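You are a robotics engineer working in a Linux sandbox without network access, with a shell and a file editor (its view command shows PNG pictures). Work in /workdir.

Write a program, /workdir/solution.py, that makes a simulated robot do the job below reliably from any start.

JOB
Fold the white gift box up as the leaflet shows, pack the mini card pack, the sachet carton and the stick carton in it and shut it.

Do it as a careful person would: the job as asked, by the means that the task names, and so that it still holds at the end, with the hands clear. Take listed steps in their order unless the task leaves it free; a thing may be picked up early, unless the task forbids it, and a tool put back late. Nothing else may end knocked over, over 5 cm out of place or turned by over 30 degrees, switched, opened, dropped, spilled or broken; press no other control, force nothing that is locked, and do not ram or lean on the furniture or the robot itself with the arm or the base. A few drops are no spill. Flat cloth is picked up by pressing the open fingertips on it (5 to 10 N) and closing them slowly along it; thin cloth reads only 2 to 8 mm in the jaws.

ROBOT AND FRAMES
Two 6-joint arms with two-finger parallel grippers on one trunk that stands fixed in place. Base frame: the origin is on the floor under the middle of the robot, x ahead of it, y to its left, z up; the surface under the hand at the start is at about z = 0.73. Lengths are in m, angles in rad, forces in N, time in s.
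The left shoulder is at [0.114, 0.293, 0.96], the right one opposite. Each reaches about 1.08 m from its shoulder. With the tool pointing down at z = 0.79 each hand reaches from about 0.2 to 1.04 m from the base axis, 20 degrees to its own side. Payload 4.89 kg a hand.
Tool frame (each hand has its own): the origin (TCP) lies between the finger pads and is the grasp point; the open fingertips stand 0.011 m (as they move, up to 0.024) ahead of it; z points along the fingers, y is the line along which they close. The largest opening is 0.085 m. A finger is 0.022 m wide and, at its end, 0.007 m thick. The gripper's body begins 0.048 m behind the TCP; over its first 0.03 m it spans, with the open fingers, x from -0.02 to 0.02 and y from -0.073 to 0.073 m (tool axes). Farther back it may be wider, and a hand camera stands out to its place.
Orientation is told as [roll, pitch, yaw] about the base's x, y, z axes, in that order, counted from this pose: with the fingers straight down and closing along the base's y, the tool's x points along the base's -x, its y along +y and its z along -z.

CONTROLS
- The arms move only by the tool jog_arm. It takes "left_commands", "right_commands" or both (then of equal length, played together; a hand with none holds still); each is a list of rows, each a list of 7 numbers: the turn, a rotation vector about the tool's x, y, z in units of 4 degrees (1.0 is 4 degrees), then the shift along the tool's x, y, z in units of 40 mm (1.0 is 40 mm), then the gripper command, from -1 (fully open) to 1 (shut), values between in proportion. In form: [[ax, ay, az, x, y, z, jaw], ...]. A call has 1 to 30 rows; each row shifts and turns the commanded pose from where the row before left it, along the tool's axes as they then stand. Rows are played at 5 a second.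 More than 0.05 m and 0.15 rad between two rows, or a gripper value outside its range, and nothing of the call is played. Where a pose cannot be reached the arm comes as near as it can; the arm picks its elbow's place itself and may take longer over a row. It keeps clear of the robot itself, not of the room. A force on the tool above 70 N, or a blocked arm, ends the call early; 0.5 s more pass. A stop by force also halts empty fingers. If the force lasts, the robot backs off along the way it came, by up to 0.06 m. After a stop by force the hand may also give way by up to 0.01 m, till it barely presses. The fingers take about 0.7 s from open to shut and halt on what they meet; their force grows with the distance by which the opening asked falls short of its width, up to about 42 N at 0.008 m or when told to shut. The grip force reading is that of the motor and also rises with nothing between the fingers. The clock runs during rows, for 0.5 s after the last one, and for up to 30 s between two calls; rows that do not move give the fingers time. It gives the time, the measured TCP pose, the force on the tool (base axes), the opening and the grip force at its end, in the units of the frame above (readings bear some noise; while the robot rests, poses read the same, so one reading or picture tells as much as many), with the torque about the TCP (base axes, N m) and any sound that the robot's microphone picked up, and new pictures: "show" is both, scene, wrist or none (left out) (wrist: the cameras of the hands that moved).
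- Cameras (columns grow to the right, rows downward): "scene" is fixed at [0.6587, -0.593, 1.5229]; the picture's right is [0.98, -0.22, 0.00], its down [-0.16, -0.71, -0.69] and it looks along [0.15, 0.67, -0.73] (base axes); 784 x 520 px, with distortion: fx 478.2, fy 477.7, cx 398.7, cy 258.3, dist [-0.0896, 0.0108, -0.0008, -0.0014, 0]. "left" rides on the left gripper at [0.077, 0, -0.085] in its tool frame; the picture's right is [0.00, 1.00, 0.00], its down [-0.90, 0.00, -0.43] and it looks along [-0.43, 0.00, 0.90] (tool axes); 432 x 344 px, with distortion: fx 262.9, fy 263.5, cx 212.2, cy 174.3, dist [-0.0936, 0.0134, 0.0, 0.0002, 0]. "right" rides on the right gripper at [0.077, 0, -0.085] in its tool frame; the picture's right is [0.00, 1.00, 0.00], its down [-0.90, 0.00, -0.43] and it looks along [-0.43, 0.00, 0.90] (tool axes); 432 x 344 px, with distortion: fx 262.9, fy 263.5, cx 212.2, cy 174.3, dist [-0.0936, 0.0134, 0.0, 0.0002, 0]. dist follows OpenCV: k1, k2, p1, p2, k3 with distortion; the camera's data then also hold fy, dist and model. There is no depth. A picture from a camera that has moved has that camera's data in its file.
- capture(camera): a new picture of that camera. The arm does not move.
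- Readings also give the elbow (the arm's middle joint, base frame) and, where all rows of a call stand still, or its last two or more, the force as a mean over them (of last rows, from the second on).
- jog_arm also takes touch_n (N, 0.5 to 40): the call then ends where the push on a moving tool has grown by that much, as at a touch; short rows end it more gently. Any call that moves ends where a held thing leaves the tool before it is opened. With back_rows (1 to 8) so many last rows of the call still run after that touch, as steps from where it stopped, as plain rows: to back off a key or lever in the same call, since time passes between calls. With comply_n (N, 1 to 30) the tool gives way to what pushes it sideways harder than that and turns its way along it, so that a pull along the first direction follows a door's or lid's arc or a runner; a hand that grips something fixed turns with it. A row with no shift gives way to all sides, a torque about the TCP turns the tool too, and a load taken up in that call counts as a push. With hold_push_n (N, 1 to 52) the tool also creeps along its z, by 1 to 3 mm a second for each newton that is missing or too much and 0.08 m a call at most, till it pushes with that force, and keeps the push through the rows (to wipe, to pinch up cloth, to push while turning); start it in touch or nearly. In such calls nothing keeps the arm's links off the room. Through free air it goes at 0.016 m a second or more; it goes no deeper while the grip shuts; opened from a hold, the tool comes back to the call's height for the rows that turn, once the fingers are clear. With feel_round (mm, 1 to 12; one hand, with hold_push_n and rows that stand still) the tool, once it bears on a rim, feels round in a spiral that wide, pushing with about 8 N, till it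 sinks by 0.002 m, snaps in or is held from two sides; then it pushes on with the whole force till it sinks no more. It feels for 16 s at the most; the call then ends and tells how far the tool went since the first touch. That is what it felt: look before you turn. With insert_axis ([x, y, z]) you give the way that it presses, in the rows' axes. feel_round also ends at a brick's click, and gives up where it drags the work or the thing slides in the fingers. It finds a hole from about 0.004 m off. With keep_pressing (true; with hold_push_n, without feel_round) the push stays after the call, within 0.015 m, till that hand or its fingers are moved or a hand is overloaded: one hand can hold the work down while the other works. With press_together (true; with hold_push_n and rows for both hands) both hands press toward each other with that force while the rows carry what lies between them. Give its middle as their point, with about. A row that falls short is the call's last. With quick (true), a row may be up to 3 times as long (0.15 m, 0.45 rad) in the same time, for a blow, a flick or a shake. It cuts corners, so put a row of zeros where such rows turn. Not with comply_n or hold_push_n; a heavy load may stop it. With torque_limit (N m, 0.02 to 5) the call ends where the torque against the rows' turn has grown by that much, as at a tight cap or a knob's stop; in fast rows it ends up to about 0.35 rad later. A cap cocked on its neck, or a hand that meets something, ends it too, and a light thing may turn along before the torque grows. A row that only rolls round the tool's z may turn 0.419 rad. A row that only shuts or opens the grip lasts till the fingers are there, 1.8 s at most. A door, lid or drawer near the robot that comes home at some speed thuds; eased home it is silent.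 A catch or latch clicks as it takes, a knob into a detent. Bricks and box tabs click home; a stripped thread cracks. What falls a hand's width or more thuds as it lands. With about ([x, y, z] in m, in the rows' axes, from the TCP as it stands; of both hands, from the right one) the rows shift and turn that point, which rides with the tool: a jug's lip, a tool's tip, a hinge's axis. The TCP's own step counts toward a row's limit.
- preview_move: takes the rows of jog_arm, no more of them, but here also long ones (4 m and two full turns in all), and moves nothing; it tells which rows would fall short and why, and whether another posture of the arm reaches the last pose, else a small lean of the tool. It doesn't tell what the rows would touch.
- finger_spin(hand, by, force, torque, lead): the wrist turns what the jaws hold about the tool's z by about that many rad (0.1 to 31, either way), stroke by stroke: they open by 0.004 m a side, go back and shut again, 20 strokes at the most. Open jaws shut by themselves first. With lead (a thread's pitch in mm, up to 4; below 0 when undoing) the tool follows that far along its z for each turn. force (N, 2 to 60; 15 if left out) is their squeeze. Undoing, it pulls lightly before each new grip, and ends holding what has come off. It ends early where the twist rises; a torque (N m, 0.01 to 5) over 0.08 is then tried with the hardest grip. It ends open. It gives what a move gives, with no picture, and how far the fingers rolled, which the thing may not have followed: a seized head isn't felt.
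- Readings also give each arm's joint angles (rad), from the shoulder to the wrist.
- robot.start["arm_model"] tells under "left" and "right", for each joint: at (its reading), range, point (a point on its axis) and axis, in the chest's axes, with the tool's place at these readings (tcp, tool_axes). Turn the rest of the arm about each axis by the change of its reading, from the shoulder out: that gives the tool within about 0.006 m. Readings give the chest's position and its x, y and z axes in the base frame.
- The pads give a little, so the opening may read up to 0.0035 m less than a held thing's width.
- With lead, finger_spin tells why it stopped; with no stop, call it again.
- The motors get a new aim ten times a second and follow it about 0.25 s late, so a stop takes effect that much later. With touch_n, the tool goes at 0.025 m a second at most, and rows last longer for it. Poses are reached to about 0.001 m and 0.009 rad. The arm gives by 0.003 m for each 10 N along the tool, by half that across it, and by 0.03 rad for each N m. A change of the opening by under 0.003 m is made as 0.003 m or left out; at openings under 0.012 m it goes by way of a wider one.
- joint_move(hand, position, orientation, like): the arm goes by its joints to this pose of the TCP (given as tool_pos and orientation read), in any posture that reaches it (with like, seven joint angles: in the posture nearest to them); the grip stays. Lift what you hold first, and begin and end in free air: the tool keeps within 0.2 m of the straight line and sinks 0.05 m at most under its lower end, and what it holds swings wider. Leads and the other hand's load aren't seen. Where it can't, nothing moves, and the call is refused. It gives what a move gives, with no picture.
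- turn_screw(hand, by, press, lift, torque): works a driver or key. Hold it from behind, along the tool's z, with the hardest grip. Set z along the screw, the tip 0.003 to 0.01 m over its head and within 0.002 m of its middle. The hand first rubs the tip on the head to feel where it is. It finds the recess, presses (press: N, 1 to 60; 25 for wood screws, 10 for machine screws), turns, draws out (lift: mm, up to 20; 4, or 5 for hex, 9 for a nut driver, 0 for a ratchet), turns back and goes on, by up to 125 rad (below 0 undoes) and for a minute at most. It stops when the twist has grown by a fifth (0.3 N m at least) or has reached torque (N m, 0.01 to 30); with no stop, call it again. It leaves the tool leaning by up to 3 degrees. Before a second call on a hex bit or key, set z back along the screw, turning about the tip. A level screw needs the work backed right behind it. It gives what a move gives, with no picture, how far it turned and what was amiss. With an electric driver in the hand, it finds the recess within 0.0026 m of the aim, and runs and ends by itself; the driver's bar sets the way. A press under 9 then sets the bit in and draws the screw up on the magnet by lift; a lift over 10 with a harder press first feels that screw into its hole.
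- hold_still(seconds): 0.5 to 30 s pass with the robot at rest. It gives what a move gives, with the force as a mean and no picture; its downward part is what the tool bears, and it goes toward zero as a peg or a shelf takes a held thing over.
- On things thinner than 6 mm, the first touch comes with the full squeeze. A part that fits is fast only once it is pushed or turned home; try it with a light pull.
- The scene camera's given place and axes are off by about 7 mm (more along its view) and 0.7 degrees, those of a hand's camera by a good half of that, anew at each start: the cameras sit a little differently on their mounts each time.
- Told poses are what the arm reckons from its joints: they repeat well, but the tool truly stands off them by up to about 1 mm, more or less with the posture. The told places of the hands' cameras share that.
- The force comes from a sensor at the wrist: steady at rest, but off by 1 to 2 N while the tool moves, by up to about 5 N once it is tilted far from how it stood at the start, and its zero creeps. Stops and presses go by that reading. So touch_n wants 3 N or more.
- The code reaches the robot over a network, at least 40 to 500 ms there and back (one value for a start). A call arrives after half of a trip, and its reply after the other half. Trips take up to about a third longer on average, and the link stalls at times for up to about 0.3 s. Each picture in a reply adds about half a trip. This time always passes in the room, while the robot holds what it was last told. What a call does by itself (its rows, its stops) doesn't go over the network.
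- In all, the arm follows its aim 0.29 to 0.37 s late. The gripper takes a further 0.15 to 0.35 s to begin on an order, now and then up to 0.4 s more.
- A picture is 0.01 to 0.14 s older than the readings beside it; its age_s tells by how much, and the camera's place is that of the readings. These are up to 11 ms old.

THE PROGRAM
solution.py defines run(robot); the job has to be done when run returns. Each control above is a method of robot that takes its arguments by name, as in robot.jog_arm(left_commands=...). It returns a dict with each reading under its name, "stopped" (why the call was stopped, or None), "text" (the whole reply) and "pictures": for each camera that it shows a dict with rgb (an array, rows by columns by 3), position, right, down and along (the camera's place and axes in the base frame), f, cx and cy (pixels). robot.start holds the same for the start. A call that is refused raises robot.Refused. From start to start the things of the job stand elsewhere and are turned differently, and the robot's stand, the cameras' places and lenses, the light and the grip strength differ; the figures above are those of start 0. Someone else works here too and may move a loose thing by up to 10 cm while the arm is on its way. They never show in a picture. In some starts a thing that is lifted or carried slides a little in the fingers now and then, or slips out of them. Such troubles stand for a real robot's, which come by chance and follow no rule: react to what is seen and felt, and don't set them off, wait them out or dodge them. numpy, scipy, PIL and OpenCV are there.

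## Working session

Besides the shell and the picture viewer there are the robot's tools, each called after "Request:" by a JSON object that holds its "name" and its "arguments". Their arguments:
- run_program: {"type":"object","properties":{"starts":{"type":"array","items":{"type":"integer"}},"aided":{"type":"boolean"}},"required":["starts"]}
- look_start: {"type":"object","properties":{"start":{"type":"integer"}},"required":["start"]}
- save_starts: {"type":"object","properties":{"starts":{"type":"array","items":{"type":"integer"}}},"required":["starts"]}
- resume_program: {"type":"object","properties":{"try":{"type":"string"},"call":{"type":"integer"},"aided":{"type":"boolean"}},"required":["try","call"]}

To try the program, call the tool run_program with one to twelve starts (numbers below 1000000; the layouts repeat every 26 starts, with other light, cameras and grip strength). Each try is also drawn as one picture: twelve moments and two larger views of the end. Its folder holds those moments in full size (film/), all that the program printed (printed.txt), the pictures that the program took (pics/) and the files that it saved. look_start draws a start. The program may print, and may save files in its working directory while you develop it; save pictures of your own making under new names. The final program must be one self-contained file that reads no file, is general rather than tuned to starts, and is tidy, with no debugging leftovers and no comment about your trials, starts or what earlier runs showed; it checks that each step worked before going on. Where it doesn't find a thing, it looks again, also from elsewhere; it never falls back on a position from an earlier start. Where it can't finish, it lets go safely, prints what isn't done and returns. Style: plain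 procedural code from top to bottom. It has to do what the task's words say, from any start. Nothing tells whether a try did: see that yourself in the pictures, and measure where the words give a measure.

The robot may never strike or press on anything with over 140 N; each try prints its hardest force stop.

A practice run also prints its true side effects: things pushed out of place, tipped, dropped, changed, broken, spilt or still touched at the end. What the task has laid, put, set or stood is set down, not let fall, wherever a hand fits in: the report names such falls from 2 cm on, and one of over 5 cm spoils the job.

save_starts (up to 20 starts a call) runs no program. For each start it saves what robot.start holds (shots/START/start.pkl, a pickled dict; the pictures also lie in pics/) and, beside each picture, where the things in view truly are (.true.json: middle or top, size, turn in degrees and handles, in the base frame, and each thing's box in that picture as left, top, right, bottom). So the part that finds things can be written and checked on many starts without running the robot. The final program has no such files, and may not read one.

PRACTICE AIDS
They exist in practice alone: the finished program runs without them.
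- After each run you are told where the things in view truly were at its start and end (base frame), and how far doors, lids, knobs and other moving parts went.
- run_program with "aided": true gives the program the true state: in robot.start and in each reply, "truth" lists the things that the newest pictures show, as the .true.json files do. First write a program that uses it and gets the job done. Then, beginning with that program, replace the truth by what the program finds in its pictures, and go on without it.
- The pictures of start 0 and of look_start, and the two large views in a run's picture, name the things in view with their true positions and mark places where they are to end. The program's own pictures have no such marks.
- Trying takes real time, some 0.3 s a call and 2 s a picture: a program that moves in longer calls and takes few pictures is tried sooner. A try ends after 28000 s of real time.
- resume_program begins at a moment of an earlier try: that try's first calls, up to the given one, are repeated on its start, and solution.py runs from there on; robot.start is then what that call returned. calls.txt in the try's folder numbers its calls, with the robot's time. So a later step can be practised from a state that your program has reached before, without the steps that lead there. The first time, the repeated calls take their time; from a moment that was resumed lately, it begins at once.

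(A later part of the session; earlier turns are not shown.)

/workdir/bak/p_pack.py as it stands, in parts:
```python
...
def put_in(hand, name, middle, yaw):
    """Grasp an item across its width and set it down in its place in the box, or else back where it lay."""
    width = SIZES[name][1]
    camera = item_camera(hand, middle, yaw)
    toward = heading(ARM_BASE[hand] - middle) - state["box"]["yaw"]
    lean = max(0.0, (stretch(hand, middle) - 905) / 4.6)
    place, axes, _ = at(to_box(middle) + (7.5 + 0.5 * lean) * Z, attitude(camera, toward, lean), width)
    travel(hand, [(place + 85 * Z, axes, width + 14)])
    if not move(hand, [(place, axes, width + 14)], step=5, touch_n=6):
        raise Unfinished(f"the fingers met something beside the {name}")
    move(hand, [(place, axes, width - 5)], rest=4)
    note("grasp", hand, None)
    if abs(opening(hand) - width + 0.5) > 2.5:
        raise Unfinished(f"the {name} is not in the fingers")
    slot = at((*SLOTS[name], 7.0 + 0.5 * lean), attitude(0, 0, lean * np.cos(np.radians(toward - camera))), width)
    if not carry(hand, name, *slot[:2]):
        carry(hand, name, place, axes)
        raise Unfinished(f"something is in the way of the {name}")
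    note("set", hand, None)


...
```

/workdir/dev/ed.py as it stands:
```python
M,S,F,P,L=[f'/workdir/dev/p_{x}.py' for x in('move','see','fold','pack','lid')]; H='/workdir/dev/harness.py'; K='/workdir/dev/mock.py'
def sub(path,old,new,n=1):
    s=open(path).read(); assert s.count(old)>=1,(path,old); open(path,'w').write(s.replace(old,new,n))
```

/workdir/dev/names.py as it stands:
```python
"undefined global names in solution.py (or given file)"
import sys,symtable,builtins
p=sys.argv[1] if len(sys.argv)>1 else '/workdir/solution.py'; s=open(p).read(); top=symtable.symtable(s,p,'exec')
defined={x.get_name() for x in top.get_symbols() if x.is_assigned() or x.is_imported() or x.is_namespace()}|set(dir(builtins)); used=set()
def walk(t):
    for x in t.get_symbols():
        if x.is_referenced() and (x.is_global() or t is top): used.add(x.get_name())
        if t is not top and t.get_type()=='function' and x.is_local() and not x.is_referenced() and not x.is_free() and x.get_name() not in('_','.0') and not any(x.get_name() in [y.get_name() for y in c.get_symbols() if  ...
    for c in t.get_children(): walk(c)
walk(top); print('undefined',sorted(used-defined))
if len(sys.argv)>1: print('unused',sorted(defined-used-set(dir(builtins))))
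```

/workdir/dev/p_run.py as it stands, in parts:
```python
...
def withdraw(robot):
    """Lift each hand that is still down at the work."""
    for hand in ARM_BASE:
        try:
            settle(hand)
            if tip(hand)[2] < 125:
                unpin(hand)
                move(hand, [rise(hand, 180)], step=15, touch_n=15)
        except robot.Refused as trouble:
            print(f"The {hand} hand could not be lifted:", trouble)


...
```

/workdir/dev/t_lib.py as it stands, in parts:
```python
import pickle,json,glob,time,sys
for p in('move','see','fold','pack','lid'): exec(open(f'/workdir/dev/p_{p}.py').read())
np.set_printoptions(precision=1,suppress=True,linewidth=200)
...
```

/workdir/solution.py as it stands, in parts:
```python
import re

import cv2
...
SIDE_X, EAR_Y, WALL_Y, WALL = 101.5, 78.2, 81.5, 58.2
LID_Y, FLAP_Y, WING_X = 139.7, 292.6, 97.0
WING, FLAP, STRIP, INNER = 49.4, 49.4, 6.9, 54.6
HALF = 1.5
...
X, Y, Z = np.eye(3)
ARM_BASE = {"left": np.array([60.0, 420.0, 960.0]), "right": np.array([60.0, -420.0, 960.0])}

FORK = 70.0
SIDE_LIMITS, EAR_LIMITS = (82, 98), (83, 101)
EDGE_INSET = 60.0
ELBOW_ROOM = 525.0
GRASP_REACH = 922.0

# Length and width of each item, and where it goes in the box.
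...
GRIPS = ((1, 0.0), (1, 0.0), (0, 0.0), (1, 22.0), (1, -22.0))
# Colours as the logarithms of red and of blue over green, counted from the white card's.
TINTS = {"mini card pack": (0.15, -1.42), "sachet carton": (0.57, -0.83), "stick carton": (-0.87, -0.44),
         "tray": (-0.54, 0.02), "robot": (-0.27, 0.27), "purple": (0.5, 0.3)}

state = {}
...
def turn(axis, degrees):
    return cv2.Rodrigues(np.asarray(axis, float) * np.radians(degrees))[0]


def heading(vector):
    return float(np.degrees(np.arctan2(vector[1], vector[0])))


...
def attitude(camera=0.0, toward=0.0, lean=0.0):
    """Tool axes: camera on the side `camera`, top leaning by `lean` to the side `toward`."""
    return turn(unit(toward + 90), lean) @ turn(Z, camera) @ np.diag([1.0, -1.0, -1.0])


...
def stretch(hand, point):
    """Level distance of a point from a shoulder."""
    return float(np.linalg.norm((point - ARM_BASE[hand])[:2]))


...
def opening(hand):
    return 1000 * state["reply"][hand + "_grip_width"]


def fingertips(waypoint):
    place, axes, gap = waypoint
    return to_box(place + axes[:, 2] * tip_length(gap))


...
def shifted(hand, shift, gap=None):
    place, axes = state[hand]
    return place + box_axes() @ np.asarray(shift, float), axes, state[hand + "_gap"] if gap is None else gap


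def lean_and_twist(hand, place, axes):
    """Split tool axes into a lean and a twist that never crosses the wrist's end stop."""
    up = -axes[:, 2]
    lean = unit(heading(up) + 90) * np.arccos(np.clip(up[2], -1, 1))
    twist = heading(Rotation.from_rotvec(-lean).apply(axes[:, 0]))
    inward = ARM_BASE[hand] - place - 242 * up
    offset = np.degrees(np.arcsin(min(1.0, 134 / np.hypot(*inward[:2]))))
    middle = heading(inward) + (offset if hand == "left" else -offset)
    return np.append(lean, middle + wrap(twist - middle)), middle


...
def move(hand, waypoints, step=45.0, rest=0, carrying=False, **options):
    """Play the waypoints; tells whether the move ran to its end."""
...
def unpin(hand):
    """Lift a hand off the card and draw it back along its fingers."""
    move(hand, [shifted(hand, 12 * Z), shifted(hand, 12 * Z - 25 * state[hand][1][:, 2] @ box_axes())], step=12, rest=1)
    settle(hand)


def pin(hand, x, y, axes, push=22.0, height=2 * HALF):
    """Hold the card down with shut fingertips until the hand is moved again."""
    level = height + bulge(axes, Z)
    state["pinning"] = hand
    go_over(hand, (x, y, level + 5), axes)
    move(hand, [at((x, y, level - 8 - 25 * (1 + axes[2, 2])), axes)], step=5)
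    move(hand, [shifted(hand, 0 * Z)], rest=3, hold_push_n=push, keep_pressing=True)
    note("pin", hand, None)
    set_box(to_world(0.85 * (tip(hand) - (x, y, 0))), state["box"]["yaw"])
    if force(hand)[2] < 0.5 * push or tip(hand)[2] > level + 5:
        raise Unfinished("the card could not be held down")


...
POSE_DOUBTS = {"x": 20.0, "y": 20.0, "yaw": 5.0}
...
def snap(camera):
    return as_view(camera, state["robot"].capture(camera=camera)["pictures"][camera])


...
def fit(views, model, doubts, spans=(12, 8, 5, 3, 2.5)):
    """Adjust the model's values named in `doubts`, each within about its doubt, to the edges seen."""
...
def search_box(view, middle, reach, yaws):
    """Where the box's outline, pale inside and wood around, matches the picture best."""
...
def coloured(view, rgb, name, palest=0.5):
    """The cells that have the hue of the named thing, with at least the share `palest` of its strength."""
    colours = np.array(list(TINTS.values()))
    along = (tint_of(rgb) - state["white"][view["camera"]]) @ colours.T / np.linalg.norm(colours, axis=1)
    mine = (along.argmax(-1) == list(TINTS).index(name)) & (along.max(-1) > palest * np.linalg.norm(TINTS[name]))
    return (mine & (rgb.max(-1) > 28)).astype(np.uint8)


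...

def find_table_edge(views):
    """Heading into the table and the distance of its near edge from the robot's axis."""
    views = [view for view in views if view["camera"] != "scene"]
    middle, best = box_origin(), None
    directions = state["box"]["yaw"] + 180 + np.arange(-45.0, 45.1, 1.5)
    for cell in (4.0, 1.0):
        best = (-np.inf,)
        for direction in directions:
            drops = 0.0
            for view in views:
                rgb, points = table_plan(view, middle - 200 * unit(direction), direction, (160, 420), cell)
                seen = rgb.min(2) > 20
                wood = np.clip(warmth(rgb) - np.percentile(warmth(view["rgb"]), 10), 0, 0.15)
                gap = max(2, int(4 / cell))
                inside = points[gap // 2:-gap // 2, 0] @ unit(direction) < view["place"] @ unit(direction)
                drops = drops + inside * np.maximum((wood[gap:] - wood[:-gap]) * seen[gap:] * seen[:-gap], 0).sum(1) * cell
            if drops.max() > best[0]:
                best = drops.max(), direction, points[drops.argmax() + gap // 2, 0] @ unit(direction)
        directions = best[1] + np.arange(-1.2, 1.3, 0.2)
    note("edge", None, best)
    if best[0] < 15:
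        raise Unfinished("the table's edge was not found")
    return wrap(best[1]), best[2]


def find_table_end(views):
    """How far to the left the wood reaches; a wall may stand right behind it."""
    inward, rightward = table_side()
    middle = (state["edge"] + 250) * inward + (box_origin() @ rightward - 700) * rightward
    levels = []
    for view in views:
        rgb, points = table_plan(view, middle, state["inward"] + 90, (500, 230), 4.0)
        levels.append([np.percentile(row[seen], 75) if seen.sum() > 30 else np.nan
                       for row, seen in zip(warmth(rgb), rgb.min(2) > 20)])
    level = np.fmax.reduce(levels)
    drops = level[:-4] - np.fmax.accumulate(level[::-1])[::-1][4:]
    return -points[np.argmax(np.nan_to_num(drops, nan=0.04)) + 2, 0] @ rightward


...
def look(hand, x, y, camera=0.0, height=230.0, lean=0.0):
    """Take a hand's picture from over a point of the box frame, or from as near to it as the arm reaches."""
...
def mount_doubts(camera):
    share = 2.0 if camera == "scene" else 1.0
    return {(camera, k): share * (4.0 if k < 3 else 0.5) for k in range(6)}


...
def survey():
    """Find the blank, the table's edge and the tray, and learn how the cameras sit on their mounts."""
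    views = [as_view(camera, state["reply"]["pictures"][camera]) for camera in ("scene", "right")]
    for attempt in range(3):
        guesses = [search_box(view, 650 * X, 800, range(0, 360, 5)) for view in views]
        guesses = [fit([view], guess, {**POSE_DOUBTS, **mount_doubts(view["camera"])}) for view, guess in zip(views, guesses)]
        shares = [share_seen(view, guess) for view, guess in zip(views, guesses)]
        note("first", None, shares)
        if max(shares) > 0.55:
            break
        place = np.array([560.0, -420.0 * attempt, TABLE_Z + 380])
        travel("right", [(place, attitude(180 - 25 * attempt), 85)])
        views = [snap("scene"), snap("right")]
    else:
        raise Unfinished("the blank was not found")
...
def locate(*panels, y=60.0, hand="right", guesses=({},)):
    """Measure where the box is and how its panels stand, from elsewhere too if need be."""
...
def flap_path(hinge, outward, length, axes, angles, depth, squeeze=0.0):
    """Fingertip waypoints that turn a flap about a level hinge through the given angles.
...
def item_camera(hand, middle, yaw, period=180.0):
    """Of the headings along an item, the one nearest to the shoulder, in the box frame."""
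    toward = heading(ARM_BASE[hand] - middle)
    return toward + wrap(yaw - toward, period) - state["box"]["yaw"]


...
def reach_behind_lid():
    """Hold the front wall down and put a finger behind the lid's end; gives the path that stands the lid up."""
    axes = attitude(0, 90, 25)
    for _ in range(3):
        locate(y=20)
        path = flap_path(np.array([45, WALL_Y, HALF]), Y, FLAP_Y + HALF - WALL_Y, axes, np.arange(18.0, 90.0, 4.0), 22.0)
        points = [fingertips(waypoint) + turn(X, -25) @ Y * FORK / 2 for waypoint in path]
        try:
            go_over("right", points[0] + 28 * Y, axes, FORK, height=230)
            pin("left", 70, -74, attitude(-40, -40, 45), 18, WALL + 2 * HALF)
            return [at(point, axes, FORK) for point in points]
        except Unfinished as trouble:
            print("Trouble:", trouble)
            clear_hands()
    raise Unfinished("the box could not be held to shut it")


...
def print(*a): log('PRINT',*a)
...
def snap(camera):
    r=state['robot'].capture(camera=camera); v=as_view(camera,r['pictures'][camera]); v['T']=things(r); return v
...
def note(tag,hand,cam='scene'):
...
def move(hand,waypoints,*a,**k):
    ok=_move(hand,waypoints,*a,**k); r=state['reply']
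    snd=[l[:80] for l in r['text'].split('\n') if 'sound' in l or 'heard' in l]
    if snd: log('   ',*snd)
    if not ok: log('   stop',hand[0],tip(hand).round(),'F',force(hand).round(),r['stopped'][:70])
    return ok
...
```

```bash
cd /workdir; python - <<'E'
exec(open('dev/ed.py').read())
R='/workdir/dev/p_run.py'
sub(M,'import re\n','''"""Fold the white gift box as the leaflet shows, pack the three items in it and shut it.

One hand holds the card down while the other folds. Creases spring back, so each
panel is folded past its place and held there. After each step a jointed model of
the box is fitted to a hand camera's picture to see where it is and how it stands.
"""
import re
''')
sub(M,'''FORK = 70.0
SIDE_LIMITS, EAR_LIMITS = (82, 98), (83, 101)
EDGE_INSET = 60.0
ELBOW_ROOM = 525.0
GRASP_REACH = 922.0
''','''SIDE_LIMITS, EAR_LIMITS = (82, 98), (83, 101)  # degrees at which the front wall can roll over them
EDGE_INSET = 60.0    # from the table's edge to the base's middle, so that the near side stands out
ELBOW_ROOM = 525.0   # that the left arm needs between the box and the table's left end
GRASP_REACH = 922.0  # from the shoulder, with the fingers about plumb
FORK = 70.0          # opening of the hand that shuts the lid
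''')
sub(M,'''# Colours as the logarithms of red and of blue over green, counted from the white card's.
''','''# Colours as the logarithms of red and of blue over green, counted from the white card's.
# The last two only keep other things from being taken for an item or the tray.
''')
sub(M,'"robot": (-0.27, 0.27), "purple": (0.5, 0.3)}','"blue": (-0.27, 0.27), "violet": (0.5, 0.3)}')
sub(M,'def pin(hand, x, y, axes, push=22.0,','def pin(hand, x, y, axes, load=22.0,')
sub(M,'hold_push_n=push, keep','hold_push_n=load, keep')
sub(M,'< 0.5 * push or','< 0.5 * load or')
sub(R,'''    """Lift each hand that is still down at the work."""''','''    """Let go with each hand that is still down at the work, and lift it."""''')
sub(R,'''                unpin(hand)
''','''                if 0 < opening(hand) - state[hand + "_gap"] - 2:
                    move(hand, [shifted(hand, 0 * Z, min(85.0, opening(hand) + 10))], rest=3)
                unpin(hand)
''')
sub(R,'if 0 < opening(hand) - state[hand + "_gap"] - 2:','if opening(hand) > state[hand + "_gap"] + 2:')
E
cat > dev/final <<'E'
#!/usr/bin/env python
"build the clean solution.py"
import re,os
os.chdir('/workdir')
s='\n\n'.join(open(f'dev/p_{p}.py').read() for p in('move','see','fold','pack','lid','run'))
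s=re.sub(r'^ +note\(.*\)\n','',s,flags=re.M)
assert 'note(' not in s
compile(s,'s','exec'); open('solution.py','w').write(s); print(len(s.split('\n')),'lines; longest',max(map(len,s.split('\n'))))
E
chmod +x dev/final; dev/final; python dev/names.py solution.py; awk 'length>120{print FILENAME": "NR": "length}' solution.py; cat dev/smoke.py
```

```text
1399 lines; longest 138
unused local outline_marks name
unused local outline_marks along
unused local camera_pose model
unused local fit names
unused local fit spots
unused local fit pixels
unused local mount_doubts share
unused local best_fit panels
unused local best_fit found
unused local lock_front attempt
unused local raise_lid attempt
undefined []
unused ['run']
solution.py: 108: 123
solution.py: 326: 121
solution.py: 626: 123
solution.py: 654: 122
solution.py: 709: 126
solution.py: 722: 132
solution.py: 725: 138
solution.py: 746: 128
solution.py: 815: 135
solution.py: 1024: 125
solution.py: 1138: 125
solution.py: 1305: 121
"runs solution.py's survey against saved pictures and the kinematic mock"
import sys,os,pickle; sys.path.insert(0,'/workdir/dev')
import mock,numpy as np,cv2
src=open('/workdir/solution.py').read(); os.makedirs('/tmp/smoke',exist_ok=True)
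rb=mock.Robot(5); rb.inw=np.array([1.,0]); rb.edge=.568; rb.wall=.6; rb.Refused=ValueError
rb.start['pictures']=pickle.load(open('shots/5/start.pkl','rb'))['pictures']; vs=pickle.load(open('runs/047_start31/fit001.pkl','rb'))[1]
def capture(camera):
    v=vs.pop(0); return {'pictures':{camera:dict(rgb=v['rgb'],position=v['place']/1000,right=v['axes'][0],down=v['axes'][1],along=v['axes'][2],f=v['focal'][0],fy=v['focal'][1],cx=v['centre'][0],cy=v['centre'][1],dist=v['dist'])}}
rb.capture=capture; os.chdir('/tmp/smoke'); g={}; exec(src,g); g['begin'](rb); g['survey'](); print('smoke ok',{k:round(g['state'][k]) for k in('inward','edge','left end')})
```

```bash
cd /workdir; for f in dev/p_*.py; do awk -v f=$f 'length>120 && !/note\(/{print f":"NR": "$0}' $f; done
```

```text
dev/p_fold.py:42:     arc = [radius * (np.cos(angle) * outward + np.sin(angle) * Z) - (1 + 3 * angle ** 2) * Z for angle in np.linspace(0.035, 0.87, 17)]
dev/p_fold.py:259:         outer[1] = inner[1] - (inner[0] - outer[0]) * np.tan(np.radians(np.interp(angle, [0, 45, 90, 130], [55, 55, 22, 0])))
dev/p_lid.py:76:         path = flap_path(np.array([45, WALL_Y, HALF]), Y, FLAP_Y + HALF - WALL_Y, axes, np.arange(18.0, 90.0, 4.0), 22.0)
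dev/p_move.py:108:     slant = np.radians(heading(wrist - ARM_BASE[hand]) - state["inward"]) + np.arcsin(min(1.0, 134 / stretch(hand, wrist)))
dev/p_pack.py:69:     axes = attitude(item_camera(hand, middle, yaw + 90 - 90 * across), toward, max(0.0, (stretch(hand, middle) - 905) / 4.6))
dev/p_see.py:17:     wing = [(WING_X, 146), (104, 147), (116, 154), (130, 171), (WING_X + WING, 200), (WING_X + WING, 266), (WING_X, 285)]
dev/p_see.py:318:                 drops = drops + inside * np.maximum((wood[gap:] - wood[:-gap]) * seen[gap:] * seen[:-gap], 0).sum(1) * cell
dev/p_see.py:347:         found.append(points[cv2.morphologyEx(coloured(view, rgb, "tray"), cv2.MORPH_OPEN, np.ones((3, 3), np.uint8)) > 0])
dev/p_see.py:403:         guesses = [fit([view], guess, {**POSE_DOUBTS, **mount_doubts(view["camera"])}) for view, guess in zip(views, guesses)]
dev/p_see.py:417:         views = [look("right", 40, 215, side - 100, 200), look("right", 60, 70, side - 20), look("right", 50, -110, side + 70, 200)]
dev/p_see.py:420:         state["box"] = fit(views, state["box"], {**POSE_DOUBTS, **mount_doubts("right"), **mount_doubts("scene")}, (14, 12, 8, 5, 3, 2.5))
dev/p_see.py:443:         scores = {angle: merit(view, {**model, name: angle}, WITNESSES.get(name, [name]), 2.0) - 0.02 * abs(angle - model[name])
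```

```bash
cd /workdir; python - <<'E'
exec(open('dev/ed.py').read())
sub(F,'''    arc = [radius * (np.cos(angle) * outward + np.sin(angle) * Z) - (1 + 3 * angle ** 2) * Z for angle in np.linspace(0.035, 0.87, 17)]
''','''    arc = [radius * (np.cos(angle) * outward + np.sin(angle) * Z) - (1 + 3 * angle ** 2) * Z
           for angle in np.linspace(0.035, 0.87, 17)]
''')
sub(F,'''        outer[1] = inner[1] - (inner[0] - outer[0]) * np.tan(np.radians(np.interp(angle, [0, 45, 90, 130], [55, 55, 22, 0])))
''','''        pitch = np.interp(angle, [0, 45, 90, 130], [55, 55, 22, 0])
        outer[1] = inner[1] - (inner[0] - outer[0]) * np.tan(np.radians(pitch))
''')
sub(L,'''    axes = attitude(0, 90, 25)
    for _ in range(3):
        locate(y=20)
        path = flap_path(np.array([45, WALL_Y, HALF]), Y, FLAP_Y + HALF - WALL_Y, axes, np.arange(18.0, 90.0, 4.0), 22.0)
        points = [fingertips(waypoint) + turn(X, -25) @ Y * FORK / 2 for waypoint in path]
''','''    axes = attitude(0, 90, 25)
    path = flap_path(np.array([45, WALL_Y, HALF]), Y, FLAP_Y + HALF - WALL_Y, axes, np.arange(18.0, 90.0, 4.0), 22.0)
    points = [fingertips(waypoint) + turn(X, -25) @ Y * FORK / 2 for waypoint in path]
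    for _ in range(3):
        locate(y=20)
''')
sub(M,'''    slant = np.radians(heading(wrist - ARM_BASE[hand]) - state["inward"]) + np.arcsin(min(1.0, 134 / stretch(hand, wrist)))
''','''    bearing = np.radians(heading(wrist - ARM_BASE[hand]) - state["inward"])
    slant = bearing + np.arcsin(min(1.0, WRIST_OFFSET / stretch(hand, wrist)))
''')
sub(M,'np.arcsin(min(1.0, 134 / np.hypot(*inward[:2])))','np.arcsin(min(1.0, WRIST_OFFSET / np.hypot(*inward[:2])))')
sub(M,'''960.0])}
''','''960.0])}
WRIST_OFFSET = 134.0  # of the wrist from the upright plane of the arm
''')
sub(P,'''    axes = attitude(item_camera(hand, middle, yaw + 90 - 90 * across), toward, max(0.0, (stretch(hand, middle) - 905) / 4.6))
''','''    lean = max(0.0, (stretch(hand, middle) - 905) / 4.6)
    axes = attitude(item_camera(hand, middle, yaw + 90 - 90 * across), toward, lean)
''')
sub(S,'''    wing = [(WING_X, 146), (104, 147), (116, 154), (130, 171), (WING_X + WING, 200), (WING_X + WING, 266), (WING_X, 285)]
''','''    wing = [(WING_X, 146), (104, 147), (116, 154), (130, 171),
            (WING_X + WING, 200), (WING_X + WING, 266), (WING_X, 285)]
''')
sub(S,'''                drops = drops + inside * np.maximum((wood[gap:] - wood[:-gap]) * seen[gap:] * seen[:-gap], 0).sum(1) * cell
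''','''                rises = np.maximum(wood[gap:] - wood[:-gap], 0) * seen[gap:] * seen[:-gap]
                drops = drops + inside * rises.sum(1) * cell
''')
sub(S,'''        found.append(points[cv2.morphologyEx(coloured(view, rgb, "tray"), cv2.MORPH_OPEN, np.ones((3, 3), np.uint8)) > 0])
''','''        mask = cv2.morphologyEx(coloured(view, rgb, "tray"), cv2.MORPH_OPEN, np.ones((3, 3), np.uint8))
        found.append(points[mask > 0])
''')
sub(S,'''        guesses = [search_box(view, 650 * X, 800, range(0, 360, 5)) for view in views]
        guesses = [fit([view], guess, {**POSE_DOUBTS, **mount_doubts(view["camera"])}) for view, guess in zip(views, guesses)]
''','''        guesses = [fit([view], search_box(view, 650 * X, 800, range(0, 360, 5)),
                       {**POSE_DOUBTS, **mount_doubts(view["camera"])}) for view in views]
''')
sub(S,'''        views = [look("right", 40, 215, side - 100, 200), look("right", 60, 70, side - 20), look("right", 50, -110, side + 70, 200)]
        views.append(snap("scene"))
''','''        views = [look("right", 40, 215, side - 100, 200), look("right", 60, 70, side - 20),
                 look("right", 50, -110, side + 70, 200), snap("scene")]
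''')
sub(S,'''        state["box"] = fit(views, state["box"], {**POSE_DOUBTS, **mount_doubts("right"), **mount_doubts("scene")}, (14, 12, 8, 5, 3, 2.5))
''','''        doubts = {**POSE_DOUBTS, **mount_doubts("right"), **mount_doubts("scene")}
        state["box"] = fit(views, state["box"], doubts, (14, 12, 8, 5, 3, 2.5))
''')
sub(S,'''WITNESSES.get(name, [name]), 2.0) - 0.02 * abs(angle - model[name])
''','''WITNESSES.get(name, [name]), 2.0)
                  - 0.02 * abs(angle - model[name])
''')
s=open(S).read()
a=s.index('def find_table_edge'); b=s.index('def find_table_end')
t=s[a:b].replace('drops','strength')
open(S,'w').write(s[:a]+t+s[b:])
E
dev/final;  awk 'length>120{print FILENAME": "NR": "length}' solution.py; dev/mk $(cat dev/ALL) v=0; python dev/names.py; timeout 300 python dev/smoke.py 2>&1 | tail -2; mkdir -p bak/69; cp dev/p_*.py bak/69/
```

```text
1409 lines; longest 120
undefined []
smoke ok {'inward': 0, 'edge': 569, 'left end': 594}
```

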